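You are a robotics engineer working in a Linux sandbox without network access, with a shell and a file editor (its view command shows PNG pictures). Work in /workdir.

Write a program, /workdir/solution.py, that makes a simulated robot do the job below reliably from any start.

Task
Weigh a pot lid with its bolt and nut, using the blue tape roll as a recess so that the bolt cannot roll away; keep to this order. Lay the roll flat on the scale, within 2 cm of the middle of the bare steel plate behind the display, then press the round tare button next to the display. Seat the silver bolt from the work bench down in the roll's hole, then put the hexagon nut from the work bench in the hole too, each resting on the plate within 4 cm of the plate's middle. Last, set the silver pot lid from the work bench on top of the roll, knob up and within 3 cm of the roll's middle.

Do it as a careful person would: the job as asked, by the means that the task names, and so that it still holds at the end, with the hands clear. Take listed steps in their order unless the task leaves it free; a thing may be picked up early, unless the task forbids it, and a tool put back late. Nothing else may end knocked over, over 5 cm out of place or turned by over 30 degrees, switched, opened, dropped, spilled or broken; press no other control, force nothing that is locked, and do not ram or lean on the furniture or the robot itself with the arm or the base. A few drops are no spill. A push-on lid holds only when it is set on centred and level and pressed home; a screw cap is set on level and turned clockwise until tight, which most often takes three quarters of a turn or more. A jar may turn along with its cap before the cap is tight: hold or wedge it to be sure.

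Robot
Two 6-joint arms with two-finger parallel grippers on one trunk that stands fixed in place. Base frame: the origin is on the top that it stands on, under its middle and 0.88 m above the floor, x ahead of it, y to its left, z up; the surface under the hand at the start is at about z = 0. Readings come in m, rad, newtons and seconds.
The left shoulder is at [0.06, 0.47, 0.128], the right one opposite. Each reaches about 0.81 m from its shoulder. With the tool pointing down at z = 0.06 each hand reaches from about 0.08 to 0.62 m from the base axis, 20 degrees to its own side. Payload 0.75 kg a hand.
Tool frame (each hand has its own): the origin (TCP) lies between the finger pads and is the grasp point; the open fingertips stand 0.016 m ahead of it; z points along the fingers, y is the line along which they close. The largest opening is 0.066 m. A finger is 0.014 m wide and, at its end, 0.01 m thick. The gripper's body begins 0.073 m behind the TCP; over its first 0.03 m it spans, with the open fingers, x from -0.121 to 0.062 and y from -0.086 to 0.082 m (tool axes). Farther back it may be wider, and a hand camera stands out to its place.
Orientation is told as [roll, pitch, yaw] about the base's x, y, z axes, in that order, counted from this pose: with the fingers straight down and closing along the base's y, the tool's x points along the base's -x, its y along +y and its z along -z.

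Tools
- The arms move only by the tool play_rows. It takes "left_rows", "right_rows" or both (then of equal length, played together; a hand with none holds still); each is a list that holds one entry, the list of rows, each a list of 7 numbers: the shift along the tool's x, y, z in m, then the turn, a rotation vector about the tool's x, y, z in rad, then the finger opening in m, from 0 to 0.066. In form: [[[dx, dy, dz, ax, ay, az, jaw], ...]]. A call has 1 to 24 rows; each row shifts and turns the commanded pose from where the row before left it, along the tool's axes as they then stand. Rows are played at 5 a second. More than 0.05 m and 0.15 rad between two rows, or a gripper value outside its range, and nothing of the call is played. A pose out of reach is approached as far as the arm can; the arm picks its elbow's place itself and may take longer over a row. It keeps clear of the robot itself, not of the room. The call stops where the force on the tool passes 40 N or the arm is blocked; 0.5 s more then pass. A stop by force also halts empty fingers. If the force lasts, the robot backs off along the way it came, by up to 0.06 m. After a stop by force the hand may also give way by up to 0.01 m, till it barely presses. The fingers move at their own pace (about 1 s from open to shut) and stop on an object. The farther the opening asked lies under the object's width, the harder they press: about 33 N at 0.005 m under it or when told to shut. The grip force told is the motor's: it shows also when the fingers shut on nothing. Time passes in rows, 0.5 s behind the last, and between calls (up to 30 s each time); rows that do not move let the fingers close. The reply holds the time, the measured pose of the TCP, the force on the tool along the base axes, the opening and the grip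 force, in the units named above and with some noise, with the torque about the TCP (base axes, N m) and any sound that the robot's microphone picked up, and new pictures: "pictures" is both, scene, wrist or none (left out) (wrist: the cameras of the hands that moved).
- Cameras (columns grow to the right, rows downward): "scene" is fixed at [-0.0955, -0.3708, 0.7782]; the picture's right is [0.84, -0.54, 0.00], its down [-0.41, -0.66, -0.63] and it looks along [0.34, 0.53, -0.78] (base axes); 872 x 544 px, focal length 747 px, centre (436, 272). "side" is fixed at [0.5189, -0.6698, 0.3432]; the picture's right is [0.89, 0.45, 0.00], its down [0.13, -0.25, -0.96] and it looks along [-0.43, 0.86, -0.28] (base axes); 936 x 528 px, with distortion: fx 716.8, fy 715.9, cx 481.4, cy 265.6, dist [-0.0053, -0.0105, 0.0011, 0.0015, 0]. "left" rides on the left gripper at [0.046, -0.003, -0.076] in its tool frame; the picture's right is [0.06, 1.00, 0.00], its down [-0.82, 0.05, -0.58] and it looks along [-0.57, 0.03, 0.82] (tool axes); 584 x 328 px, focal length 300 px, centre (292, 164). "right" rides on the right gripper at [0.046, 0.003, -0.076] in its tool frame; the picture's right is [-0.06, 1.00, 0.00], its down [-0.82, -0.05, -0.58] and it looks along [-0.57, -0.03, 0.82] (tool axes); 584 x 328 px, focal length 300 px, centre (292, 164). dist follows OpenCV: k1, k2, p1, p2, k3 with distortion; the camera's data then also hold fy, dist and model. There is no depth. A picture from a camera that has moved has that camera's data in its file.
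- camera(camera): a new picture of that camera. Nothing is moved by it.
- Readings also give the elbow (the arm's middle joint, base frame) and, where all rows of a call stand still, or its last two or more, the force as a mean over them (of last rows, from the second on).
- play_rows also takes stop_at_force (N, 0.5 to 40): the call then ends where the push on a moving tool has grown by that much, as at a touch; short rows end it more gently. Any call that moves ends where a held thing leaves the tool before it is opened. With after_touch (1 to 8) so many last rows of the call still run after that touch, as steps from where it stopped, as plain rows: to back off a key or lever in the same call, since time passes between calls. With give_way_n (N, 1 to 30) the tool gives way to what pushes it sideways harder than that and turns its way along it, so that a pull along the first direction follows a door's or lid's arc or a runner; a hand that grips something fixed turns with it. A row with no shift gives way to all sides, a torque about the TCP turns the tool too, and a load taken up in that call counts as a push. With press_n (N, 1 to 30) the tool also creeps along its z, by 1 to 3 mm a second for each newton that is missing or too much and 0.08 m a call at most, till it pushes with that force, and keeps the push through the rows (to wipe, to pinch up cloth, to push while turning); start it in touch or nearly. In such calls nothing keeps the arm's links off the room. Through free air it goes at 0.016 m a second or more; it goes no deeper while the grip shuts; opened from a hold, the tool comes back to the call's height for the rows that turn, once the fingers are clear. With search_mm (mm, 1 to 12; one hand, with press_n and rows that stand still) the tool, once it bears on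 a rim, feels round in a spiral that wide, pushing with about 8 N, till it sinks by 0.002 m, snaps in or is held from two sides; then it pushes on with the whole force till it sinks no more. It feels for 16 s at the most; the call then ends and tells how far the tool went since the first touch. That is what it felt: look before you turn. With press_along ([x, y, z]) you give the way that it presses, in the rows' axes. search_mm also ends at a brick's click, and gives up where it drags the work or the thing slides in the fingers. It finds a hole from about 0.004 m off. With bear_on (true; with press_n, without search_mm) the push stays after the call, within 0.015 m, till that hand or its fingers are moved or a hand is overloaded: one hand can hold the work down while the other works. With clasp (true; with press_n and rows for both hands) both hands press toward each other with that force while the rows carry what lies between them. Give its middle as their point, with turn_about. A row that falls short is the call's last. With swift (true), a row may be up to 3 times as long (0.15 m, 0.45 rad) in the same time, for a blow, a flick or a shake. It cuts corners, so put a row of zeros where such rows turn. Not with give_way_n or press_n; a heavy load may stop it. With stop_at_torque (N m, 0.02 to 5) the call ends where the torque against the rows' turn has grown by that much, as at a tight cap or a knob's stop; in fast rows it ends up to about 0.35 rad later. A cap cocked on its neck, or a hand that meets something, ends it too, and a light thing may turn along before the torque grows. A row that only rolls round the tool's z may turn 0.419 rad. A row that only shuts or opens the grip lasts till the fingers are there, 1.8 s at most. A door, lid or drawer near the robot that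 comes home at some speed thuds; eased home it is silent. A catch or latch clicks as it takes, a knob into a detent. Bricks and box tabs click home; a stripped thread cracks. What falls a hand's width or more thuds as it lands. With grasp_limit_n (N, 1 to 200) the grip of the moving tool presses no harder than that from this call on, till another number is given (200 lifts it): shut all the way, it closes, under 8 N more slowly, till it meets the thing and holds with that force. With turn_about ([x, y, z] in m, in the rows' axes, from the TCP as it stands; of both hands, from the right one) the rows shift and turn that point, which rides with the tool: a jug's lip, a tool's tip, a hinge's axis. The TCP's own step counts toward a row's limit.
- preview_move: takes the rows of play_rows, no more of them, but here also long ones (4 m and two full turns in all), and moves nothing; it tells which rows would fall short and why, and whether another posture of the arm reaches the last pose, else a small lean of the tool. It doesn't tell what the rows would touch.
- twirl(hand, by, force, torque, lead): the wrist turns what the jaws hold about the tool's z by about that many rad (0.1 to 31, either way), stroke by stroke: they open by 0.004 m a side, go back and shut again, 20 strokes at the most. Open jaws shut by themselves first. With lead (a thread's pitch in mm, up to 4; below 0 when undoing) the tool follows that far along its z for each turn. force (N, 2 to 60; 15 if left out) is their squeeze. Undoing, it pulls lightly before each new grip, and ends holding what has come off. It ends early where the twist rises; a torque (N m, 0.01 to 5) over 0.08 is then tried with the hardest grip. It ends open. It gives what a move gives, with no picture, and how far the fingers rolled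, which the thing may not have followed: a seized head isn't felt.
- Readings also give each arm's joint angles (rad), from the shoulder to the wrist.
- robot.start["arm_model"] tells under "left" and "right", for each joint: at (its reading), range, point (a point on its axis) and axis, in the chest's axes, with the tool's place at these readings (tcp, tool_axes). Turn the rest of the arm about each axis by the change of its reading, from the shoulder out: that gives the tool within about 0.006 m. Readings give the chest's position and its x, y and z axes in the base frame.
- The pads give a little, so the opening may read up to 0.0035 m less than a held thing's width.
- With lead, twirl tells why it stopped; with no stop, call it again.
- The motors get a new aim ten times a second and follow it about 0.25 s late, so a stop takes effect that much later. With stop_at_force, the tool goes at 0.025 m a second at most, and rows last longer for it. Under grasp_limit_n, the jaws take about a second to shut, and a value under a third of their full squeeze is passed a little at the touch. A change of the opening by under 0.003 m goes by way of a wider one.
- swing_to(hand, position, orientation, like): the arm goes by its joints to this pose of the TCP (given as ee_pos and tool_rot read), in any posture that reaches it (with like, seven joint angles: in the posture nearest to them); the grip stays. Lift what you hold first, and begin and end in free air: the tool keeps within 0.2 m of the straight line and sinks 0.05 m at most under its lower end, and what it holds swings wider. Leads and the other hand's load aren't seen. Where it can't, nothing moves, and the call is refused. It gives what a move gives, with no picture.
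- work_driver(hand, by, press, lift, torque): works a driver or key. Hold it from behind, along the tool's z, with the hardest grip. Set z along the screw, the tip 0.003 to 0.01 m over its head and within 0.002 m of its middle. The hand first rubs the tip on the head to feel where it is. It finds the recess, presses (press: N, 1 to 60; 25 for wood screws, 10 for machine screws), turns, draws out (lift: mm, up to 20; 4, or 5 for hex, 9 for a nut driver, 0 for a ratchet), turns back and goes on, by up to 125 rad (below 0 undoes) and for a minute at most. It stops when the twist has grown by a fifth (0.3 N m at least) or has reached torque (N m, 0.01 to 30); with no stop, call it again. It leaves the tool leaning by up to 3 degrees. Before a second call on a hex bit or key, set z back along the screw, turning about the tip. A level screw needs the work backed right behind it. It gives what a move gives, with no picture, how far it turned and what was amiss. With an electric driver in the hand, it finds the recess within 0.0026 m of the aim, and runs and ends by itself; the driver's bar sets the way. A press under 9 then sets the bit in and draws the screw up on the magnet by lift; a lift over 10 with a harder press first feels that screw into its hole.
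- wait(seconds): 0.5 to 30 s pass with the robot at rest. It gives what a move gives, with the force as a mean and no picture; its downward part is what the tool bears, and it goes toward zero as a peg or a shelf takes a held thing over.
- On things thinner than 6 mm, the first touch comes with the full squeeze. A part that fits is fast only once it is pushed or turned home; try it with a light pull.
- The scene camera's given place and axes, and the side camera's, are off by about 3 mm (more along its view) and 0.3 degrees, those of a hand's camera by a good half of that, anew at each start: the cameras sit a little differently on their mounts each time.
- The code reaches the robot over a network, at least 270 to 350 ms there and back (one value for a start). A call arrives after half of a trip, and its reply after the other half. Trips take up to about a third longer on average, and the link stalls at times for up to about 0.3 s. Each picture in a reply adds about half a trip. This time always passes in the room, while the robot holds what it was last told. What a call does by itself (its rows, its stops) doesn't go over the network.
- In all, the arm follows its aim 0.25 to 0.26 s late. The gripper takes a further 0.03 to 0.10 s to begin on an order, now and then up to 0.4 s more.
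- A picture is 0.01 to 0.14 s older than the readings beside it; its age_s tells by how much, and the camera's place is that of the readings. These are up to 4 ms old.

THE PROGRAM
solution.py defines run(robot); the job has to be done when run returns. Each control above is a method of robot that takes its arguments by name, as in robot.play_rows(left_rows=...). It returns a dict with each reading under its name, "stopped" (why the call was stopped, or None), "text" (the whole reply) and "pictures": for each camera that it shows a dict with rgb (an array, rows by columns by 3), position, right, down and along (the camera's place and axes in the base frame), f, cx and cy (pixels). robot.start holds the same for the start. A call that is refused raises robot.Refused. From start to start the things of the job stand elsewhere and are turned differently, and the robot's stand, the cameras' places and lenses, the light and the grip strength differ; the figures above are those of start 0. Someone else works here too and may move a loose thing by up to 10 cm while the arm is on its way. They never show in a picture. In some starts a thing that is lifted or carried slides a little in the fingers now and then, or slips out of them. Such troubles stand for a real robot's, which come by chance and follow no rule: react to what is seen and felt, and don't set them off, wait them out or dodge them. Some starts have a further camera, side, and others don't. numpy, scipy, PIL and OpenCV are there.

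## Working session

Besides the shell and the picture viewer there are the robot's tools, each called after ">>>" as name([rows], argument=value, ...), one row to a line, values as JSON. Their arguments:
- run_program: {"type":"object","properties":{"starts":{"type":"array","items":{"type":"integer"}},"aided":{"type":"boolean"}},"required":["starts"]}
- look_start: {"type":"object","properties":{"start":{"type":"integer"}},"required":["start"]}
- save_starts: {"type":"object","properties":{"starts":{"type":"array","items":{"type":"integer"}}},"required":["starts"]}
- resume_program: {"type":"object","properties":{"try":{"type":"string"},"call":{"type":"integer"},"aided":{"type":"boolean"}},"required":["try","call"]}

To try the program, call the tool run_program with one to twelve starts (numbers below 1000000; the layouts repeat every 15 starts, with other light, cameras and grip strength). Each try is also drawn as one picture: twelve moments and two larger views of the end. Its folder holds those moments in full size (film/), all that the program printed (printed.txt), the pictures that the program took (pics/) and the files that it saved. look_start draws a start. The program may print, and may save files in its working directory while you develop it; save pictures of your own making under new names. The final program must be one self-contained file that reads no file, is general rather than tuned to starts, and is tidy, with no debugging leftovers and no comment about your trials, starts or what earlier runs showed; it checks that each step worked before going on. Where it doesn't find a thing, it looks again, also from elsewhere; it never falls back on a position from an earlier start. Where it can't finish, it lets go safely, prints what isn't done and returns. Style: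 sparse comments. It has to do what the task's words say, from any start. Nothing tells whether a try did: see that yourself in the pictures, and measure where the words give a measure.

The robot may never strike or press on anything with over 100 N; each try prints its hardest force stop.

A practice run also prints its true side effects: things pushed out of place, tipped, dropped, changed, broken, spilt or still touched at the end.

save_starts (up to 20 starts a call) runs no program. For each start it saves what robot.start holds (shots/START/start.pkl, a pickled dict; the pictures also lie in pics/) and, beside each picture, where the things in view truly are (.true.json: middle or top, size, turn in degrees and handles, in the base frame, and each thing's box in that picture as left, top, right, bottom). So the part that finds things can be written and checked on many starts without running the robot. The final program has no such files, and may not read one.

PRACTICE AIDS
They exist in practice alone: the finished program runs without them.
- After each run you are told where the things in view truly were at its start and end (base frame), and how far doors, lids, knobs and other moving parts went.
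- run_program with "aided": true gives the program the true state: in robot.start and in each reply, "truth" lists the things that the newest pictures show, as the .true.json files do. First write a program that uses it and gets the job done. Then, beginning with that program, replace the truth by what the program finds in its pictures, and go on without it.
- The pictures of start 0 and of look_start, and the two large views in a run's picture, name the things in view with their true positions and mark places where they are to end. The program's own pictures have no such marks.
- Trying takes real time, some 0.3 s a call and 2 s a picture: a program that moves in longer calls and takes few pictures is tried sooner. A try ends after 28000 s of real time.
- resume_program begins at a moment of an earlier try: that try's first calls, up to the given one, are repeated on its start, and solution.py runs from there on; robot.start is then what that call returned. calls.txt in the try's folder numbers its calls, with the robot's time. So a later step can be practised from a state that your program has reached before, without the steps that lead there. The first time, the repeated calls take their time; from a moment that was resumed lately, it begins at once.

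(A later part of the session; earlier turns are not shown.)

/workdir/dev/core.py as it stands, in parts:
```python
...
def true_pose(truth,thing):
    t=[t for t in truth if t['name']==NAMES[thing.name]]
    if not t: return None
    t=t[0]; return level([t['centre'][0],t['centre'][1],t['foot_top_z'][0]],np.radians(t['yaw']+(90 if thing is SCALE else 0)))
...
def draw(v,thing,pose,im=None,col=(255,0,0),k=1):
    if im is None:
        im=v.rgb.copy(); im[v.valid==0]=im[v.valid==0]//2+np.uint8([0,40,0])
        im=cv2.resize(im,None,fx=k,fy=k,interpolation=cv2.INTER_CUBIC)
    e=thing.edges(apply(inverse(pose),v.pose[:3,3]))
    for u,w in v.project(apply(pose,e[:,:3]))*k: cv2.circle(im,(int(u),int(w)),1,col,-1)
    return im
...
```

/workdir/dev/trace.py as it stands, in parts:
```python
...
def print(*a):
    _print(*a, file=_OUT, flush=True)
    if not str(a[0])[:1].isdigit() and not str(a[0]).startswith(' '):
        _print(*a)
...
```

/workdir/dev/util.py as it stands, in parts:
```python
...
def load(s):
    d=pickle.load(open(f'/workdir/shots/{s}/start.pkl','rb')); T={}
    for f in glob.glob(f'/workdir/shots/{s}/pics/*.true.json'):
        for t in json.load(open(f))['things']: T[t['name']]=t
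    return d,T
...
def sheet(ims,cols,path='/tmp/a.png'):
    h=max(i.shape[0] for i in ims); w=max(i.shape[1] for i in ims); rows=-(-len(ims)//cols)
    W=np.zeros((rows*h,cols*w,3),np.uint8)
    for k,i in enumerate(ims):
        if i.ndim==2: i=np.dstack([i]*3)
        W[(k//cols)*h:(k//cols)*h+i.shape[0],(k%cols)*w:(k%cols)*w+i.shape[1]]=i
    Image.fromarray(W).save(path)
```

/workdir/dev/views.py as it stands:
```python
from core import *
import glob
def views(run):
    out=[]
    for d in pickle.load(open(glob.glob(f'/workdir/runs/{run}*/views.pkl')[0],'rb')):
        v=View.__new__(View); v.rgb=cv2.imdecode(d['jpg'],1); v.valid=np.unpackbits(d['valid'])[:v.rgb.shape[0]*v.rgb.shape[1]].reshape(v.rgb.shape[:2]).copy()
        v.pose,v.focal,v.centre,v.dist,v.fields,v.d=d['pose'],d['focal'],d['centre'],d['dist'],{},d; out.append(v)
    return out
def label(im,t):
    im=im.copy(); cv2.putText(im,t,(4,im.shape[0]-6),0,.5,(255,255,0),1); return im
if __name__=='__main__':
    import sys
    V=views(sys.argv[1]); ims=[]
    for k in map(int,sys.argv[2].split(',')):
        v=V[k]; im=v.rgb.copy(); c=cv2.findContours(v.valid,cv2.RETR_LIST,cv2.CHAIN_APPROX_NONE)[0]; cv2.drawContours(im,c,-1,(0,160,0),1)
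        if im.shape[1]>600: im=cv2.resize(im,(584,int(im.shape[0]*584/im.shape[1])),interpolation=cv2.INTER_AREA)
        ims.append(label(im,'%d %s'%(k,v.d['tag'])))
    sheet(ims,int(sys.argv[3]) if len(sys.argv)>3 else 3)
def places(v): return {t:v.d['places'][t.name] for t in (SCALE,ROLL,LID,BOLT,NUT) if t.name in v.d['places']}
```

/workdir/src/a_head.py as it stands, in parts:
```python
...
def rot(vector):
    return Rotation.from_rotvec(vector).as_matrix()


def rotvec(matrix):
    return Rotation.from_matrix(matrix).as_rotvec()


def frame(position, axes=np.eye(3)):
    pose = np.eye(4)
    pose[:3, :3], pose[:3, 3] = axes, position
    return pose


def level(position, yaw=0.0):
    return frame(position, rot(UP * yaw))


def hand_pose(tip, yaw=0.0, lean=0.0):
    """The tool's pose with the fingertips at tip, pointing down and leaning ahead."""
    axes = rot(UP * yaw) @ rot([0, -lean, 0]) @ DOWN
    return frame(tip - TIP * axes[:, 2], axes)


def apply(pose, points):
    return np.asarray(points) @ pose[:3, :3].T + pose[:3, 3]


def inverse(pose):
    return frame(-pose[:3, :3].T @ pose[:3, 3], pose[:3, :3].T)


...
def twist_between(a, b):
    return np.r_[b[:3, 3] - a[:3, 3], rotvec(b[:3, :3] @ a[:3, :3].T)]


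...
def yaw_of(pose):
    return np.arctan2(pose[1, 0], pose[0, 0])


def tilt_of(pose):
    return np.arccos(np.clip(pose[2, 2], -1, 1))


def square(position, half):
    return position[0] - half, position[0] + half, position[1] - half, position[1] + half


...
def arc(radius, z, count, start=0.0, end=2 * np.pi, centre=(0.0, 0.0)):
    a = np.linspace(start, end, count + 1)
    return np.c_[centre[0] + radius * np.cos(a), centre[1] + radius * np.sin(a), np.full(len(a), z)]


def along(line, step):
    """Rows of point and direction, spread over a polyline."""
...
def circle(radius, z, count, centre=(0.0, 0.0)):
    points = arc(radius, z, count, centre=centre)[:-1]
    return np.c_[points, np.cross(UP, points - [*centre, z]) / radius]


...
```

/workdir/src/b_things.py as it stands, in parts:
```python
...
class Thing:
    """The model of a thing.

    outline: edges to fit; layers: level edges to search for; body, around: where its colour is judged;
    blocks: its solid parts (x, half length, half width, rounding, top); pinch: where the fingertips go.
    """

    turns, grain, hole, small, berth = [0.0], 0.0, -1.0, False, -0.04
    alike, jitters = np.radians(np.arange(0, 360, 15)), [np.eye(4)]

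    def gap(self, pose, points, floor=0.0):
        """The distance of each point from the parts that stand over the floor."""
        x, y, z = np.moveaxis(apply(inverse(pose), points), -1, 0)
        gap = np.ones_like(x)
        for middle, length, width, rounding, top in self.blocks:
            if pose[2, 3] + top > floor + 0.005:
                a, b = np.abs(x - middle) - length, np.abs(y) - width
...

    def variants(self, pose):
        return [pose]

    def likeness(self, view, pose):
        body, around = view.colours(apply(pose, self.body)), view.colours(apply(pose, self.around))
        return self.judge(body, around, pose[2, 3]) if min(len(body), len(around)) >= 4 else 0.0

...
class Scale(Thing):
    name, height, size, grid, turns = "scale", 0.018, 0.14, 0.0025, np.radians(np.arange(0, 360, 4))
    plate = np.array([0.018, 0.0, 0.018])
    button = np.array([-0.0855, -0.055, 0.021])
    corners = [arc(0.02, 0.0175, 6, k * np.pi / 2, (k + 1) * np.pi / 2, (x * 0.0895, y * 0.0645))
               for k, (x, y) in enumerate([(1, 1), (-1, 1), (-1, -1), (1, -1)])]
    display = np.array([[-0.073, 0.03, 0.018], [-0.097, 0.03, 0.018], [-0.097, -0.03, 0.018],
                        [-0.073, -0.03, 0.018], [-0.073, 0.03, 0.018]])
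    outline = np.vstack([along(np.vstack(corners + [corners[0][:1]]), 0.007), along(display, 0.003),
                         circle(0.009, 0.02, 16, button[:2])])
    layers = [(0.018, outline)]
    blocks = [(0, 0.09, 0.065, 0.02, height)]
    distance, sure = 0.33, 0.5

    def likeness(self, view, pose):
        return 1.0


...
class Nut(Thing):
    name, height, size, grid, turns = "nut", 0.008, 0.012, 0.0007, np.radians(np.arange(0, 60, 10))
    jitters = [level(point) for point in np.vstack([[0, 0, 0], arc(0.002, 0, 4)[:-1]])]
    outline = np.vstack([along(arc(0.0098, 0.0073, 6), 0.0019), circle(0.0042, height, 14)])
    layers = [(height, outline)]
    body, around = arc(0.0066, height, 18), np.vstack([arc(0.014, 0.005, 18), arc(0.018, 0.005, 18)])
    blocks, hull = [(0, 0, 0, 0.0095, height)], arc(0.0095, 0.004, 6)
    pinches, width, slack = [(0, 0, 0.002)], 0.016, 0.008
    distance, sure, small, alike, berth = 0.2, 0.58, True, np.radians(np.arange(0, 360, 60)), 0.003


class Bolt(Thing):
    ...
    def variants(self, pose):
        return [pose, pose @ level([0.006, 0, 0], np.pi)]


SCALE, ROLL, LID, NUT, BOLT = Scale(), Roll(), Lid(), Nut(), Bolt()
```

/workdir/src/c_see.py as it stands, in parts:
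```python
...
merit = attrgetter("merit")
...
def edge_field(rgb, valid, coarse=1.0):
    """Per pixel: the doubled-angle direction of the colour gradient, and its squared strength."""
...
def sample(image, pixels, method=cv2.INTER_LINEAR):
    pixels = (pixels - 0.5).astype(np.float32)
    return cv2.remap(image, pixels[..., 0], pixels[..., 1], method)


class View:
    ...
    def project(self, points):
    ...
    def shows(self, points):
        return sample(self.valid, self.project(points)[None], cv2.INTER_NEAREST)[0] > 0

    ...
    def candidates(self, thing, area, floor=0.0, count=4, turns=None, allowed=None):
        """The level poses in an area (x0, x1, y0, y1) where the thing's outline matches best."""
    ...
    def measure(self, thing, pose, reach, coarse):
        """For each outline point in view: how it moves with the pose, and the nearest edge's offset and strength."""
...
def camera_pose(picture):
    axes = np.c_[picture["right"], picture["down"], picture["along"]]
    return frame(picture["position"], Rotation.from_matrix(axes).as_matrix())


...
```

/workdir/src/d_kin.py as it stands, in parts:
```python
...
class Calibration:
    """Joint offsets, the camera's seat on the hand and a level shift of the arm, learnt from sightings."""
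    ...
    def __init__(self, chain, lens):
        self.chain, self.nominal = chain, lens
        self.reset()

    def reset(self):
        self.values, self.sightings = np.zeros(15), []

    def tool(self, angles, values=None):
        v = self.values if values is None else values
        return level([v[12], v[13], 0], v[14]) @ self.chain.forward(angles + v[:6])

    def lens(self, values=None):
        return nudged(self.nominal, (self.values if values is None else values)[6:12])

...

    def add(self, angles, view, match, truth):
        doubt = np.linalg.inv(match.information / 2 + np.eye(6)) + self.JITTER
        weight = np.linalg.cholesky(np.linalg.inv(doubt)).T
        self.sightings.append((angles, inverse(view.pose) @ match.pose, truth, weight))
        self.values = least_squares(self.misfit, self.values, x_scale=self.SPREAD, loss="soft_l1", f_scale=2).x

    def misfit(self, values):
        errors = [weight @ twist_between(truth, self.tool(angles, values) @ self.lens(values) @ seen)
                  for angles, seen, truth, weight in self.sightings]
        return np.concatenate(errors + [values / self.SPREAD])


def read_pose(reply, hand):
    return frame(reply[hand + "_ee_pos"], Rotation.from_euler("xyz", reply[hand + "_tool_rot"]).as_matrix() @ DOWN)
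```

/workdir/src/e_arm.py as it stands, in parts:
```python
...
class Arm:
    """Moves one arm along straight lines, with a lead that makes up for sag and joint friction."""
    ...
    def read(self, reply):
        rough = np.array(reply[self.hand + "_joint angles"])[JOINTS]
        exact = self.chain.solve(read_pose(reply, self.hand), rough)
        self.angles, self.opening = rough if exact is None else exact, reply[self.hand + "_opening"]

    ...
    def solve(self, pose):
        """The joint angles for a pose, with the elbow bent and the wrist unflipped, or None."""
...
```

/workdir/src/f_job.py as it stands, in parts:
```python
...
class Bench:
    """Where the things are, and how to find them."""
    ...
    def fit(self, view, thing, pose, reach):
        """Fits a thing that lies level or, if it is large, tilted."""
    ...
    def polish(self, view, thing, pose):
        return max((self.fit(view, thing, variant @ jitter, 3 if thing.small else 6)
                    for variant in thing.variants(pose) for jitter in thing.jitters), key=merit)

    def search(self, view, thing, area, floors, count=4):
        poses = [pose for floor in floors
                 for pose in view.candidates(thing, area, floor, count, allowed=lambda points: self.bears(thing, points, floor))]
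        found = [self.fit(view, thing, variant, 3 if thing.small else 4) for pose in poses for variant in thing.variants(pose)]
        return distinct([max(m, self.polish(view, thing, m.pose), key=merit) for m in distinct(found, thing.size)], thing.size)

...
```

```bash
cd /workdir/dev && cat > dbg.py <<'E'
from views import *
def fmt(x):
    if isinstance(x,Match): return 'M(%s m%.2f s%.2f v%.2f l%.2f)'%(fmt(x.pose),x.merit,x.score,x.seen,x.likeness)
    return '[%.1f %.1f %.1f y%.0f t%.0f]' % (*x[:3, 3] * 1e3, np.degrees(yaw_of(x)), np.degrees(tilt_of(x)))
def bench(v):
    b=Bench(None,[]); b.places.update(places(v)); return b
def truth(v,t): return true_pose(list(v.d['truth'].values()),t)
E
python3 - <<'E'
from dbg import *
v=views('011_start13')[17]; b=bench(v); p=b.places[SCALE]
for c in v.candidates(SCALE,square(p[:3,3],.12),0,4): print(fmt(c),fmt(b.fit(v,SCALE,c,4)))
print(fmt(b.polish(v,SCALE,p)))
V=views('011_start7'); ims=[]
s=level([.2977,-.036,0])
for k in (6,7,8,9):
    v=V[k]
    ims.append(draw(v,SCALE,s))
v=V[6]
turns = np.radians(np.arange(-10, 11, 2.5))
for c in v.candidates(SCALE,square(s[:3,3],.05),turns=turns)+[s]:
    m=v.fit(SCALE, c, [0.03, 0.03, 0.015, 0.08, 0.08, 0.1], 8); print(fmt(c),fmt(m), fmt(v.fit(SCALE, m.pose, [0.03, 0.03, 0.015, 0.08, 0.08, 0.1], 8)))
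ms=[v.fit(SCALE, c, [0.03, 0.03, 0.015, 0.08, 0.08, 0.1], 8) for c in v.candidates(SCALE,square(s[:3,3],.05),turns=turns)+[s]]
ims[0]=draw(v,SCALE,max(ms,key=merit).pose,ims[0],(0,255,255))
sheet(ims,2)
E
```

```text
[297.4 -37.7 0.0 y180 t0] M([298.1 -36.6 -0.5 y179 t0] m0.55 s0.55 v0.81 l1.00)
[347.4 -25.2 0.0 y-88 t0] M([347.4 -25.9 -0.7 y-88 t0] m0.38 s0.38 v0.93 l1.00)
[312.4 -35.2 0.0 y180 t0] M([310.9 -36.8 -0.2 y179 t0] m0.58 s0.58 v0.78 l1.00)
[332.4 -37.7 0.0 y180 t0] M([334.0 -37.1 -0.1 y179 t0] m0.64 s0.64 v0.71 l1.00)
M([298.0 -36.7 -0.1 y-1 t0] m0.71 s0.71 v0.77 l1.00)
[287.7 -43.5 0.0 y2 t0] M([287.9 -39.5 -4.6 y3 t2] m0.68 s0.68 v0.63 l1.00) M([287.5 -37.9 -4.0 y4 t2] m0.79 s0.79 v0.63 l1.00)
[270.2 -46.0 0.0 y2 t0] M([272.2 -41.6 -4.1 y1 t5] m0.66 s0.66 v0.49 l1.00) M([273.1 -40.9 -5.7 y0 t6] m0.63 s0.63 v0.51 l1.00)
[325.2 -43.5 0.0 y2 t0] M([324.2 -41.3 -2.3 y1 t5] m0.34 s0.34 v0.99 l1.00) M([326.2 -39.1 -6.7 y0 t6] m0.33 s0.33 v0.99 l1.00)
[302.7 -46.0 0.0 y0 t0] M([302.8 -42.6 -1.5 y2 t3] m0.43 s0.43 v0.90 l1.00) M([306.9 -39.8 -7.9 y1 t3] m0.42 s0.42 v0.92 l1.00)
[297.7 -36.0 0.0 y0 t0] M([299.0 -40.5 -5.5 y1 t6] m0.36 s0.36 v0.80 l1.00) M([295.4 -42.1 -1.8 y1 t7] m0.42 s0.42 v0.74 l1.00)
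```

View /tmp/a.png

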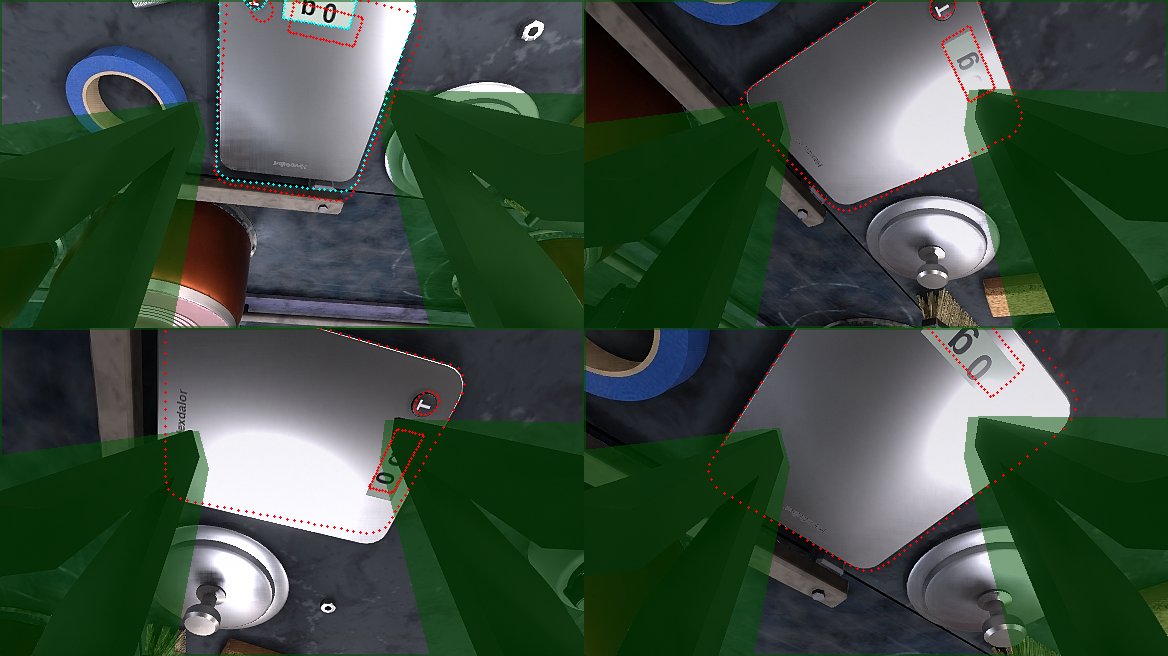

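```bash
cd /workdir && python3 - <<'E'
s=open('src/d_kin.py').read()
s=s.replace('''        self.chain, self.nominal = chain, lens
        self.reset()

    def reset(self):
        self.values, self.sightings = np.zeros(15), []
''','''        self.chain, self.nominal = chain, lens
        self.values, self.sightings = np.zeros(15), {}
''')
old=s[s.index("    def add(self"):s.index("def read_pose")]
new='''    def misfit(self, values):
        errors = [weight @ twist_between(truth, self.tool(angles, values) @ self.lens(values) @ seen)
                  for angles, seen, truth, weight in self.sightings.values()]
        return np.concatenate(errors + [values / self.SPREAD])

    def sight(self, angles, view, scale):
        """Fits the scale in one view, afresh, and learns from that; returns the fit's merit."""
        view.pose = self.tool(angles) @ self.lens()
        if self.sightings:
            match = view.fit(SCALE, scale, [0.004] * 3 + [0.02] * 3, 7)
        else:
            turns, spread = yaw_of(scale) + np.radians(np.arange(-10, 11, 2.5)), [0.03, 0.03, 0.015, 0.08, 0.08, 0.1]
            guesses = view.candidates(SCALE, square(scale[:3, 3], 0.05), turns=turns) + [scale]
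            match = max((view.fit(SCALE, view.fit(SCALE, guess, spread, 8).pose, spread, 6) for guess in guesses), key=merit)
        if match.merit > SCALE.sure:
            doubt = np.linalg.inv(match.information / 2 + np.eye(6)) + self.JITTER
            self.sightings[view] = angles, inverse(view.pose) @ match.pose, scale, np.linalg.cholesky(np.linalg.inv(doubt)).T
            self.values = least_squares(self.misfit, self.values, x_scale=self.SPREAD, loss="soft_l1", f_scale=2, ftol=1e-3).x
        return match.merit

    def learn(self, shots, scale):
        """Goes twice through the shots (joint angles and view); returns how well the result fits each."""
        for angles, view in shots * 2:
            self.sight(angles, view, scale)
        for angles, view in shots:
            view.pose = self.tool(angles) @ self.lens()
        return [view.fit(SCALE, scale, [0.0003] * 3 + [0.001] * 3, 3).merit for _, view in shots]


'''
s=s.replace(old,new)
open('src/d_kin.py','w').write(s)
E
cd dev; ls ../runs/011_start7/pics | head -30 | tr '\n' ' '; cat ../runs/011_start7/pics/$(ls ../runs/011_start7/pics | grep right.json | sed -n 2p) | head -c 600
```

```text
000_left.json 000_left.png 000_right.json 000_right.png 000_scene.json 000_scene.png 000_side.json 000_side.png 003_scene.json 003_scene.png 004_side.json 004_side.png 007_left.json 007_left.png 009_left.json 009_left.png 012_left.json 012_left.png 014_left.json 014_left.png 020_right.json 020_right.png 022_right.json 022_right.png 025_right.json 025_right.png 027_right.json 027_right.png 031_scene.json 031_scene.png {"position": [0.1682, -0.0739, 0.2985], "right": [-0.2042, 0.9789, -0.0049], "down": [0.7988, 0.1696, 0.5772], "along": [0.5658, 0.114, -0.8166], "f": 299.6, "cx": 292.0, "cy": 164.0, "age_s": 0.052}
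```

```bash
cd /workdir/dev && cat >> dbg.py <<'E'
import glob, os
RUNS=sorted(os.path.basename(p) for p in glob.glob('/workdir/runs/00[56]_start*')+glob.glob('/workdir/runs/011_start*'))
def with_angles(run):
    """wrist views with .angles; arms"""
    V=views(run); n=int(run.split('start')[1]); d,T=load(n)
    class R: start=d
    arms={h:Arm(R,h) for h in ('left','right')}
    for h,arm in arms.items():
        js=[f for f in sorted(glob.glob(f'/workdir/runs/{run}/pics/*_{h}.json')) if not os.path.basename(f).startswith('000')]
        vs=[v for v in V if v.d['hand']==h]; seen=[]; k=-1
        for v in vs:
            if v.d['call'] not in seen: seen.append(v.d['call']); k+=1
            if k>=len(js): v.angles=None; continue
            pose=camera_pose({a:np.array(b) for a,b in json.load(open(js[k])).items()})@inverse(arm.model.nominal)
            v.angles=arm.solve(pose)
    return V,arms,T
E
cat > t11.py <<'E'
from dbg import *
import sys
for run in RUNS:
    V,arms,T=with_angles(run)
    for h,arm in arms.items():
        cal=[v for v in V if v.d['hand']==h and 'calibrate' in v.d['tag']]
        scale=places(cal[0])[SCALE]; shots=[(v.angles,v) for v in cal]; out=[]; t0=time.time()
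        for k in range(len(shots)):
            m=Calibration(arm.chain,arm.model.nominal); sc=m.learn(shots[k:]+shots[:k],scale); out.append((np.mean(sc),np.roll(sc,k),m))
        best=max(out,key=lambda o:o[0])
        print(run,h[0],np.round([o[0] for o in out],2),np.round(best[1],2),np.round(best[2].values*1e3).astype(int),'%.1fs'%(time.time()-t0))
E
python3 t11.py
```

```text
005_start0 l [0.86 0.86 0.73 0.86 0.86] [0.95 0.82 0.88 0.86 0.8 ] [ 14   6   6 -78   4  -7   0   1   0   0   1   0   2  -4  -5] 3.6s
005_start0 r [0.81 0.81 0.81 0.81 0.81] [0.95 0.75 0.87 0.78 0.71] [ -6   6   2 -13  14  33  -3   0   1  -1  -1   0   2  -2   2] 2.5s
006_start1 l [0.84 0.84 0.84 0.84] [0.89 0.82 0.86 0.8 ] [ 18   3   7   6 -62 -25  -1   1   1  -2  -1   0  -4   2   2] 1.2s
006_start1 r [0.78 0.78 0.78 0.78] [0.93 0.72 0.84 0.64] [-3 -7  1  9 26 37  0  0  0 -2  1  0  2 -4  1] 1.1s
006_start2 l [0.85 0.85 0.85 0.85] [0.94 0.83 0.88 0.75] [-27  -6   2  44  40  -1  -3   0   0   2  -1   0   8   0  -5] 1.1s
006_start2 r [0.84 0.44 0.84 0.84] [0.97 0.78 0.87 0.74] [ 15   1  -1 -36 -40 -38   0   0   0  -1   1   0  -2  -1  -1] 1.0s
006_start3 l [0.83 0.83 0.83 0.83] [0.93 0.84 0.82 0.74] [-4 -1  5 -9 25 52 -1  1  0  0  1  0  3  5 -2] 2.2s
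006_start3 r [0.82 0.82 0.82 0.82] [0.94 0.76 0.87 0.72] [ 20   1   1 -13 -40 -24  -1   0   0  -2   0   0  -1   4   2] 2.1s
006_start4 l [0.83 0.83 0.22 0.83] [0.89 0.82 0.83 0.76] [-22  -3   1  48 -17  22   0   1   0   0   1   0   4   2  -1] 1.7s
006_start4 r [0.82 0.47 0.82 0.82] [0.97 0.7  0.9  0.71] [  4  -3  -6 -19 -32 -15   1   0   0  -1   2   0   0  -1   1] 1.7s
011_start10 l [0.82 0.82 0.43 0.81] [0.86 0.82 0.83 0.76] [ 14   5   2 -43 -10 -19   1   1   0  -1   2   0   3  -4  -7] 2.4s
011_start10 r [0.8 0.8 0.8 0.8] [0.92 0.71 0.89 0.7 ] [-16  -6   7  25  -5 -21   0   0   0  -1   0   0   0  -5  -3] 1.7s
011_start11 l [0.87 0.87 0.87 0.87] [0.94 0.88 0.88 0.79] [  2  -6   0  30   8 -23  -1   1   0   1   0   0   0   4   0] 1.3s
011_start11 r [0.79 0.79 0.79 0.79] [0.95 0.73 0.84 0.65] [ 16  -6   5 -14 -15  40  -1   0   0  -1  -1   0  -3  -3  -3] 1.4s
011_start12 l [0.83 0.83 0.83 0.83] [0.93 0.81 0.81 0.78] [-4  3  7 15  5 -8 -2  1  1 -1 -1  0  4 -3 -5] 1.4s
011_start12 r [0.8 0.8 0.8 0.8] [0.94 0.69 0.89 0.68] [ -7  -2   1 -31  59 -31   1   0   0  -1   2   0   5  -1   5] 1.4s
011_start13 l [0.86 0.86 0.86 0.86] [0.95 0.83 0.88 0.77] [ 12   3   1 -10  10  -3   1   0   0   0   1   0   0  -1  -2] 2.1s
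011_start13 r [0.8  0.41 0.8  0.8 ] [0.95 0.69 0.86 0.71] [ 10 -10   5  37 -52 -28  -1  -1   0  -1  -1   0  -7  -8  -8] 2.3s
011_start14 l [0.86 0.86 0.86 0.86] [0.95 0.84 0.87 0.77] [ 14   8   4 -38 -22 -21   1  -1   0   1   1   0  -4   4   3] 1.4s
011_start14 r [0.82 0.82 0.82 0.82] [0.95 0.75 0.88 0.71] [ -6  -4  -3  17  13 -65  -1   1  -1  -2   1   0   3   3   3] 1.3s
011_start5 l [0.86 0.86 0.86 0.86] [0.95 0.85 0.84 0.78] [  6   2   2   6   0 101  -1   0   0   1  -1   0  -2   1   2] 1.6s
011_start5 r [0.82 0.82 0.82 0.82] [0.94 0.7  0.9  0.73] [-14  -3  -5  80  18  -3   1   0   0  -1   2   0   0  -6  -3] 1.3s
011_start6 l [0.83 0.83 0.83 0.77] [0.89 0.84 0.84 0.76] [-4  1 10  0 11 16 -1  0  0  2  0  0  4 -2 -4] 1.5s
011_start6 r [0.85 0.85 0.85 0.85] [0.94 0.84 0.88 0.74] [-7 -6 -1 -4 25 29  0  0 -1 -2  2  0  4 -2  4] 1.4s
011_start7 l [0.85 0.85 0.85 0.85] [0.95 0.81 0.84 0.8 ] [ 12  -1   8  12 -39 -26   1  -1   0   2   0   0  -4   0   4] 1.3s
011_start7 r [0.81 0.44 0.81 0.38] [0.97 0.75 0.84 0.69] [ 37  -5  -4 -64 -34  84  -1   0   0  -1  -1   0  -7  -4  -4] 1.4s
011_start8 l [0.87 0.87 0.87 0.87] [0.96 0.87 0.89 0.79] [  1  -2   4  30  -9 -86  -2   0   0   1  -1   0   3   0  -4] 1.4s
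011_start8 r [0.82 0.82 0.82 0.82] [0.93 0.78 0.86 0.69] [-11  -6   0   7  25  54   1   0  -1  -2   2   0  -1  -1  -3] 1.7s
011_start9 l [0.81 0.81 0.81 0.81] [0.92 0.79 0.82 0.71] [  8  -1   0 -14  17  37  -1  -1   0   3   0   0   1  -4  -3] 2.1s
011_start9 r [0.81 0.81 0.81 0.81] [0.94 0.72 0.88 0.69] [-14  -9   6  55  11 -13  -1   0   0  -2  -1   0   1  -9  -2] 2.1s
```

```bash
cd /workdir/dev && cat > t12.py <<'E'
from dbg import *
DATA=[]
for run in RUNS[1:]:
    V,arms,T=with_angles(run)
    for h,arm in arms.items():
        cal=[v for v in V if v.d['hand']==h and 'calibrate' in v.d['tag']]
        scale=places(cal[0])[SCALE]; shots=[(v.angles,v) for v in cal]
        out=[]
        for k in (0,2):
            m=Calibration(arm.chain,arm.model.nominal); sc=m.learn(shots[k:]+shots[:k],scale); out.append((np.mean(sc),m))
        m=max(out,key=lambda o:o[0])[1]
        for j,(a,v) in enumerate(shots):
            v.pose=m.tool(a)@m.lens(); v.fields={}
            DATA.append((run,h,j,v,scale,a))
pickle.dump(DATA,open('/tmp/cal.pkl','wb'))
E
python3 t12.py; python3 - <<'E'
from dbg import *
D=pickle.load(open('/tmp/cal.pkl','rb'))
ims=[]
for h in ('left','right'):
  for j in range(4):
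    acc=[]
    for run,hh,jj,v,scale,a in D:
        if hh==h and jj==j:
            y,x=np.meshgrid(np.arange(.1,-.1,-.0007),np.arange(.125,-.125,-.0007))
            px=v.project(apply(scale,np.dstack([x,y,x*0+.018])))
            im=sample(v.rgb,px).astype(float); ok=sample(v.valid,px,cv2.INTER_NEAREST)
            g=np.sqrt(edge_field(im.astype(np.uint8),ok)[...,2]); acc.append((np.minimum(g,.1),ok))
    g=sum(a[0] for a in acc)/np.maximum(sum(a[1].astype(float) for a in acc),1)
    im=np.dstack([np.uint8(np.clip(g*2500,0,255))]*3)
    for p in SCALE.outline[:,:3]: im[int((.125-p[0])/.0007),int((.1-p[1])/.0007)]=(255,0,0)
    ims.append(im)
sheet(ims,4)
E
```

```text
(no output)
```

View /tmp/a.png

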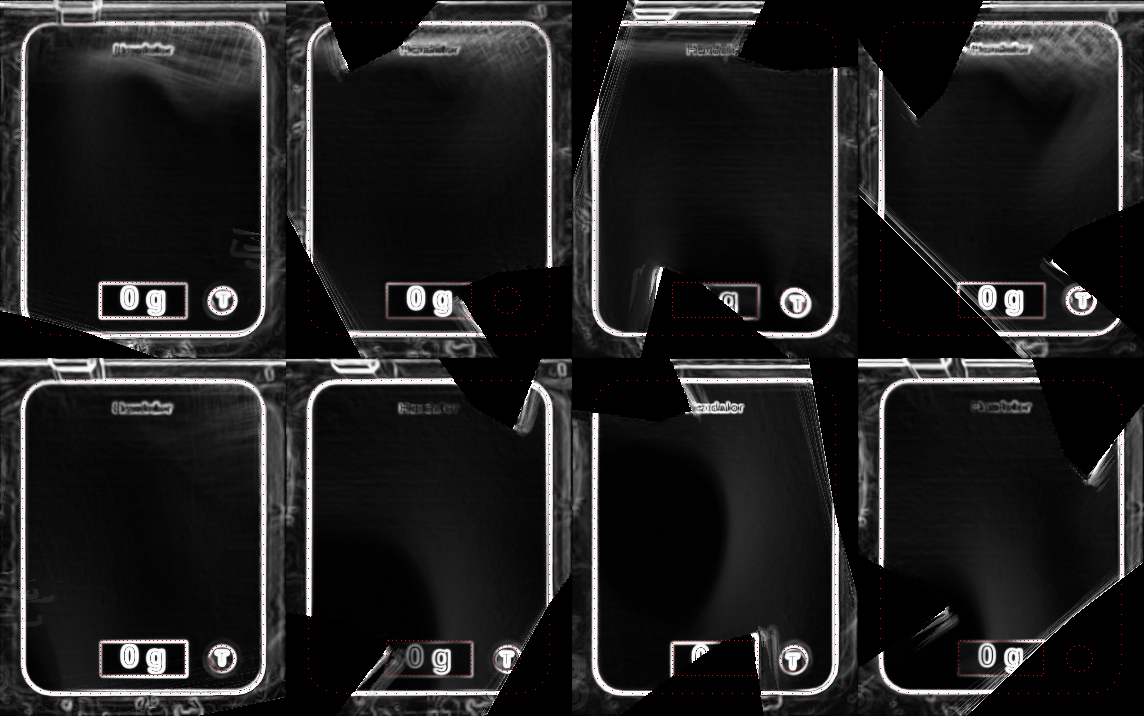

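```bash
cd /workdir/dev && python3 - <<'E'
from dbg import *
D=pickle.load(open('/tmp/cal.pkl','rb'))
def shape(p):
    hx,hy,r,z,d0,d1,dw,dz,bx,by,br,bz=p
    cs=[arc(r,z,6,k*np.pi/2,(k+1)*np.pi/2,(x*(hx-r),y*(hy-r))) for k,(x,y) in enumerate([(1,1),(-1,1),(-1,-1),(1,-1)])]
    disp=np.array([[d0,dw,dz],[d1,dw,dz],[d1,-dw,dz],[d0,-dw,dz],[d0,dw,dz]])
    def al(line,n):
        L=np.linalg.norm(np.diff(line,axis=0),axis=1).sum(); return along(line,L/n)
    return np.vstack([al(np.vstack(cs+[cs[0][:1]]),106),al(disp,56),circle(br,bz,16,(bx,by))])
p0=np.array([.1095,.0845,.02,.0175,-.073,-.097,.03,.018,-.0855,-.055,.009,.02]); p=p0.copy()
for it in range(3):
    SCALE.outline=shape(p); H=np.zeros((12,12)); g=np.zeros(12); sc=[]; tw={}
    for run,h,j,v,scale,a in D:
        m=v.fit(SCALE,scale,[.004]*3+[.02]*3,4); sc.append(m.score); tw.setdefault((h,j),[]).append(twist_between(scale,m.pose))
        slope,off,st,_=v.measure(SCALE,m.pose,2,1.0); shown=v.shows(apply(m.pose,SCALE.outline[:,:3]))
        J=np.stack([(((shape(p+1e-5*e)-SCALE.outline)[shown,:3]@m.pose[:3,:3].T)*slope[:,:3]).sum(1)/1e-5 for e in np.eye(12)],1)
        w=np.sqrt(st/(1+(off/.8)**2)**2)[:,None]; A=slope*w; Q=np.eye(len(A))-A@np.linalg.pinv(A)
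        B=Q@(J*w); H+=B.T@B; g+=B.T@(off*w[:,0])
    pri=np.diag(1/np.array([.0001,.001,.002,.001,.001,.001,.001,.00001,.001,.001,.001,.001])**2)*20
    print('score %.3f'%np.mean(sc),(p*1e3).round(2))
    p=p+np.linalg.solve(H+pri,g-pri@(p-p0))
for k,t in tw.items(): print(k,(np.mean(t,0)*1e3).round(1),(np.std(t,0)*1e3).round(1))
E
```

```text
score 0.851 [109.5  84.5  20.   17.5 -73.  -97.   30.   18.  -85.5 -55.    9.   20. ]
score 0.884 [109.49  84.49  19.89  17.19 -73.4  -97.57  30.07  18.   -85.67 -54.92   9.07  19.43]
score 0.890 [109.49  84.47  19.86  16.99 -73.55 -97.71  30.08  18.   -85.7  -54.86   9.09  19.19]
('left', 0) [ 0.2 -0.1  0.4 -1.9  2.3 -2.3] [0.1 0.1 0.3 2.8 1.8 0.7]
('left', 1) [ 0.3 -0.2  0.2 -2.1  1.3 -0.4] [0.3 0.2 0.2 1.5 1.8 0.6]
('left', 2) [ 0.2  0.   0.6 -1.   4.1 -2.3] [0.1 0.1 0.3 1.1 1.2 1. ]
('left', 3) [ 0.6 -0.   0.1  0.7 -1.8  1.4] [0.2 0.2 0.2 1.3 1.7 0.9]
('right', 0) [0.2 0.  0.3 0.3 0.6 2.1] [0.2 0.1 0.3 1.9 1.8 0.7]
('right', 1) [ 0.1 -0.   0.4  2.5  3.1  0.4] [0.2 0.2 0.2 1.7 1.8 0.5]
('right', 2) [0.1 0.1 0.7 1.  6.3 4.9] [0.1 0.1 0.3 2.5 2.  1. ]
('right', 3) [ 0.7  0.2  0.2 -2.9 -2.  -1.6] [0.3 0.2 0.2 2.2 1.8 1.1]
```

```bash
cd /workdir && python3 - <<'E'
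s=open('src/b_things.py').read()
old=s[s.index("    button = np.array"):s.index("    layers = [(0.018")]
new='''    button = np.array([-0.0857, -0.055, 0.021])
    corners = [arc(0.02, 0.017, 6, k * np.pi / 2, (k + 1) * np.pi / 2, (x * 0.0895, y * 0.0645))
               for k, (x, y) in enumerate([(1, 1), (-1, 1), (-1, -1), (1, -1)])]
    display = np.array([[x * 0.012, y * 0.03, 0] for x, y in [(1, 1), (-1, 1), (-1, -1), (1, -1), (1, 1)]]) + [-0.0857, 0, 0.018]
    outline = np.vstack([along(np.vstack(corners + [corners[0][:1]]), 0.007), along(display, 0.003),
                         circle(0.009, 0.019, 16, button[:2])])
'''
s=s.replace(old,new)
s=s.replace('''    def likeness(self, view, pose):
        return 1.0
''','''    def variants(self, pose):
        return [pose, pose @ level(0, np.pi)]

    def likeness(self, view, pose):
        return 1.0
''')
s=s.replace("alike, jitters = np.radians(np.arange(0, 360, 15)), [np.eye(4)]","alike, jitters = np.radians(np.arange(0, 360, 15)), [level(point) for point in [0, *arc(0.004, 0, 6)[:-1]]]")
s=s.replace("jitters = [level(point) for point in np.vstack([[0, 0, 0], arc(0.002, 0, 4)[:-1]])]","jitters = [level(point) for point in [0, *arc(0.0025, 0, 6)[:-1]]]")
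open('src/b_things.py','w').write(s)
E
cd dev; python3 t12.py; python3 - <<'E'
from dbg import *
D=pickle.load(open('/tmp/cal.pkl','rb')); tw={}; sc=[]
for run,h,j,v,scale,a in D:
    m=v.fit(SCALE,scale,[.004]*3+[.02]*3,4); sc.append(m.score); tw.setdefault((h,j),[]).append(twist_between(scale,m.pose))
print(np.mean(sc))
for k,t in tw.items(): print(k,(np.mean(t,0)*1e3).round(1),(np.std(t,0)*1e3).round(1))
for run in RUNS:
    for k,v in enumerate(views(run)):
        if v.d['tag'].endswith('place:/look:') and k<34:
            b=bench(v); t0=time.time(); m=b.polish(v,ROLL,b.places[ROLL]); print(run,k,v.d['hand'][0],((m.pose-b.places[ROLL])[:3,3]*1e3).round(1),fmt(m),'%.2f'%(time.time()-t0))
E
```

```text
0.8892726896558643
('left', 0) [-0.2 -0.1  0.2 -0.7  0.5 -0.9] [0.1 0.1 0.3 2.5 1.8 0.7]
('left', 1) [ 0.  -0.   0.   0.2  0.5  0.1] [0.2 0.2 0.2 1.2 2.  0.6]
('left', 2) [ 0.   0.   0.1  0.2  2.7 -1.2] [0.1 0.1 0.3 1.4 1.5 0.9]
('left', 3) [ 0.1 -0.  -0.2  3.5 -2.5  1.4] [0.2 0.2 0.2 1.3 1.8 0.8]
('right', 0) [-0.1  0.  -0.  -1.6 -1.3  0.5] [0.1 0.1 0.3 2.  1.7 0.6]
('right', 1) [-0.1 -0.1  0.   0.9  1.1 -0.3] [0.2 0.2 0.2 1.4 1.7 0.4]
('right', 2) [ 0.   0.1  0.1 -0.6  4.2  3.2] [0.1 0.1 0.2 2.4 1.8 0.8]
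('right', 3) [ 0.2  0.2 -0.1 -4.9 -3.1 -1.7] [0.2 0.2 0.2 1.9 1.4 0.9]
```

```bash
cd /workdir/dev; python3 - <<'E'
from dbg import *
for run in RUNS[5:]:
    for k,v in enumerate(views(run)):
        if 'place' in v.d['tag'] and k<34:
            b=bench(v); t0=time.time(); m=b.polish(v,ROLL,b.places[ROLL]); print(run,k,v.d['hand'][0],((m.pose-b.places[ROLL])[:3,3]*1e3).round(1),fmt(m),'%.2f'%(time.time()-t0))
E
grep -h "bolt_grip" ../runs/011_start{8,9,10,11,12,14,7}/trace.txt | cut -c1-120;  grep -h "slipped" -B8 -A12 ../runs/011_start6/trace.txt | cut -c1-150 | head -24
```

```text
011_start10 21 r [1.  0.4 1.3] M([325.5 -85.0 17.7 y-0 t1] m0.73 s0.83 v0.37 l1.00) 0.14
011_start10 27 l [1.1 0.9 0.6] M([326.8 -83.5 18.3 y-0 t1] m0.81 s0.81 v0.42 l1.00) 0.14
011_start11 27 r [ 1.1 -0.1 -0.1] M([313.9 16.1 18.0 y0 t0] m0.63 s0.81 v0.33 l1.00) 0.14
011_start11 33 l [ 0.1 -0.6  0.4] M([313.4 15.6 18.5 y-0 t0] m0.69 s0.89 v0.33 l1.00) 0.13
011_start12 21 r [ 0.6 -0.7  1.1] M([324.4 -86.3 18.1 y0 t0] m0.75 s0.87 v0.36 l1.00) 0.13
011_start12 27 l [-0.5  0.7  0.4] M([323.6 -84.8 17.5 y0 t0] m0.72 s0.79 v0.38 l1.00) 0.13
011_start14 21 r [ 0.8 -1.5  0.1] M([321.7 -30.0 17.7 y0 t0] m0.67 s0.87 v0.33 l1.00) 0.14
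011_start14 27 l [-0.1  0.6  0.7] M([320.5 -28.6 18.0 y-0 t0] m0.71 s0.86 v0.35 l1.00) 0.13
011_start5 21 r [-2.7  2.2  1. ] M([313.5 -27.3 17.7 y0 t0] m0.72 s0.81 v0.38 l1.00) 0.13
011_start5 25 r [-2.7  1.4  1.8] M([313.6 -27.3 17.7 y0 t0] m0.74 s0.83 v0.38 l1.00) 0.14
011_start5 29 r [-3.1  0.8  2. ] M([313.5 -27.4 17.7 y0 t0] m0.69 s0.79 v0.37 l1.00) 0.14
011_start5 33 r [-2.6  1.2  1.8] M([313.6 -27.3 17.8 y0 t0] m0.69 s0.84 v0.35 l1.00) 0.13
011_start6 21 r [ 1.4 -1.9 -0.2] M([324.1 -88.8 17.5 y0 t0] m0.71 s0.84 v0.35 l1.00) 0.13
011_start6 25 r [ 1.2 -3.3  1.1] M([324.5 -89.0 17.7 y0 t0] m0.76 s0.86 v0.38 l1.00) 0.13
011_start6 29 r [ 0.8 -3.6  0.9] M([324.1 -88.9 17.6 y0 t0] m0.69 s0.81 v0.36 l1.00) 0.13
011_start6 33 r [ 0.7 -2.7  0.7] M([323.9 -88.7 17.4 y0 t0] m0.74 s0.82 v0.38 l1.00) 0.13
011_start7 26 r [-0.2  1.6  0.6] M([320.7 -30.7 18.0 y0 t1] m0.68 s0.83 v0.35 l1.00) 0.14
011_start7 32 l [-1.6 -2.4 -0.3] M([316.9 -31.1 18.0 y-0 t0] m0.76 s0.87 v0.37 l1.00) 0.13
011_start8 21 r [ 1.6 -0.5  1.6] M([319.9 16.9 18.2 y0 t1] m0.75 s0.86 v0.37 l1.00) 0.13
011_start8 27 l [-1.5 -0.6  0.1] M([318.4 16.7 18.1 y-0 t0] m0.64 s0.82 v0.33 l1.00) 0.12
011_start9 21 r [ 0.2 -0.1  1.5] M([318.1 -38.5 18.6 y0 t0] m0.61 s0.76 v0.33 l1.00) 0.14
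011_start9 27 l [ 0.   1.  -0.5] M([318.0 -36.7 18.2 y-0 t0] m0.80 s0.81 v0.42 l1.00) 0.14
80 bolt_grip V21 -> [7.1 -0.0 19.8 y0 lean8] grip [6.7 -0.0 19.8 y0 lean8] o8.5
82 bolt_grip V21 -> [-3.9 -0.0 18.5 y-180 lean8] grip [-0.4 -0.0 18.5 y-180 lean8] o8.4
82 bolt_grip V21 -> [-4.2 -0.0 18.0 y-180 lean8] grip [-1.0 -0.0 18.0 y-180 lean8] o8.2
94 bolt_grip V27 -> [-6.4 -0.0 18.3 y-180 lean8] grip [-1.2 -0.0 18.3 y-180 lean8] o8.5
81 bolt_grip V21 -> [-2.3 0.0 18.5 y-180 lean8] grip [0.9 0.0 18.5 y-180 lean8] o8.4
81 bolt_grip V21 -> [5.1 0.0 18.3 y-180 lean8] grip [2.2 0.0 18.3 y-180 lean8] o8.3
89 bolt_grip V26 -> [-7.4 -0.0 19.2 y-180 lean8] grip [-1.8 -0.0 19.2 y-180 lean8] o8.4
237 in_place bolt -> False true [199.0 -279.0 0.0 y109 t0] t0
237 plan bolt False -> (right bolt [4.8 0.0 18.5 y0 lean8]) true [199.0 -279.0 0.0 y109 t0] t0
240 follow V44 bolt -> True [198.4 -274.9 -1.0 y-70 t0] M([198.7 -275.5 -0.5 y-70 t0] s0.54 v0.90 l1.00) true [199.0 -279.0 0.0 y109 t0] t0
245   lower [198.9 -276.0 18.5 y110 lean8] (0.03 0.015 0.006) -> True err [0.7 0.1 0.8]
246 pick bolt False -> None grip [1.5 0.0 19.3 y-180 lean8] o8.3 true [199.0 -279.0 0.0 y109 t0] t0
   MOVED 247 bolt [0.199, -0.279, 0.009] -> [0.199, -0.279, 0.073] tilt 1
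   MOVED 248 bolt [0.199, -0.279, 0.073] -> [0.244, -0.183, 0.019] tilt 38
   STOP 248 stopped in row 11 (right hand): the held thing left the tool; the commanded pose is now the measured one
248 place  !! it slipped out of the fingers
bolt: it slipped out of the fingers
251 release  -> None
252 back_off  -> None
255 follow V45 scale -> True [306.4 -84.4 0.3 y-0 t0] M([306.4 -84.4 0.3 y-0 t0] s0.87 v0.56 l1.00) true [305.0 -81.0 0.0 y0 t0] t0
255 follow V45 roll -> True [322.2 -86.9 17.1 y0 t0] M([322.2 -86.9 17.1 y0 t0] s0.93 v1.00 l1.00) true [320.0 -85.0 18.0 y1 t0] t0
255 follow V45 lid -> True [373.8 111.3 3.6 y-0 t0] M([373.8 111.3 3.6 y-0 t0] s0.86 v0.59 l1.00) true [372.0 115.0 0.0 y-1 t0] t0
255 search V45 bolt -> (M([245.5 -184.0 -0.4 y69 t0] s0.86 v1.00 l0.70) M([340.9 -81.1 18.5 y141 t0] s0.48 v1.00 l0.70)) true [244.0 -183.0 -3.0 y67 t
255 follow V46 scale -> True [306.4 -84.3 0.0 y-0 t0] M([306.4 -84.3 0.0 y-0 t0] s0.87 v0.56 l1.00) true [305.0 -81.0 0.0 y0 t0] t0
255 follow V46 roll -> True [322.1 -87.0 17.2 y0 t0] M([322.1 -87.0 17.2 y0 t0] s0.93 v1.00 l1.00) true [320.0 -85.0 18.0 y1 t0] t0
255 in_place bolt -> False true [244.0 -183.0 -3.0 y67 t0] t38
255 plan bolt False -> (right bolt [-11.0 0.0 18.0 y0 lean0]) true [244.0 -183.0 -3.0 y67 t0] t38
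257 follow V47 bolt -> True [247.2 -183.4 -0.1 y69 t0] M([249.4 -177.8 -0.2 y-111 t0] s0.64 v1.00 l0.01) true [244.0 -183.0 -3.0 y67 t0] t38
262   lower [243.1 -193.6 18.0 y69 lean0] (0.03 0.015 0.006) -> True err [ 0.2  1.1 -0.1]
```

```bash
cd /workdir/dev; cat > t13.py <<'E'
from dbg import *
import re
ims=[]
for run,k in (('011_start8',21),('011_start9',21),('011_start10',21),('011_start11',27),('011_start12',21),('011_start14',21),('011_start7',26),('011_start5',21)):
    v=views(run)[k]; line=[l for l in open(f'/workdir/runs/{run}/trace.txt') if ' pick bolt' in l and 'grip' in l][0]
    x,y,z,yaw,lean=map(float,re.search(r'grip \[(\S+) (\S+) (\S+) y(\S+) lean(\S+)\]',line).groups())
    grip=frame(np.array([x,y,z])/1e3,hand_pose(np.zeros(3),np.radians(yaw),np.radians(lean))[:3,:3])
    nom=v.d['tool']@inverse(grip)
    shifts = [frame([x, 0, 0], rot([0, pitch, 0])) for x in (0, -0.005, 0.005) for pitch in (0, -0.25, 0.25)]
    m=max([v.fit(BOLT, v.d['tool'] @ s @ inverse(grip), [0.003] * 3 + [0.1] * 3, 6) for s in shifts],key=lambda m:m.score)
    rel=inverse(nom)@m.pose; t=truth(v,BOLT)
    print(run,(rel[:3,3]*1e3).round(1),np.degrees(rotvec(rel[:3,:3])).round(),'%.2f'%m.score, 'true tilt',v.d['truth']['bolt']['tilt'])
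    im=cv2.resize(v.rgb,None,fx=2,fy=2,interpolation=cv2.INTER_CUBIC)
    im=draw(v,BOLT,nom,im,(255,0,0),2); im=draw(v,BOLT,m.pose,im,(0,255,0),2)
    ims.append(im[:460,500:660+0])
sheet(ims,8)
E
python3 t13.py
```

```text
011_start8 [-0.3 -0.4  0. ] [ 1. -0.  0.] 0.75 true tilt 1
011_start9 [-1.3  0.2 -2.7] [ 0. 13.  0.] 0.84 true tilt 1
011_start10 [-1.5 -0.2 -3.1] [ 1. 13. -0.] 0.85 true tilt 1
011_start11 [-0.1 -0.4 -2.8] [ 0. 14.  0.] 0.77 true tilt 2
011_start12 [-1.3 -0.1 -1.7] [-0. 13.  1.] 0.77 true tilt 1
011_start14 [-7.8 -0.1  2.9] [-0. 17.  0.] 0.68 true tilt 0
011_start7 [ 0.2 -1.7 -1.6] [ 1. 15. -1.] 0.74 true tilt 2
011_start5 [-1.3 -1.3 -2.2] [ 1. 16.  1.] 0.81 true tilt 0
```

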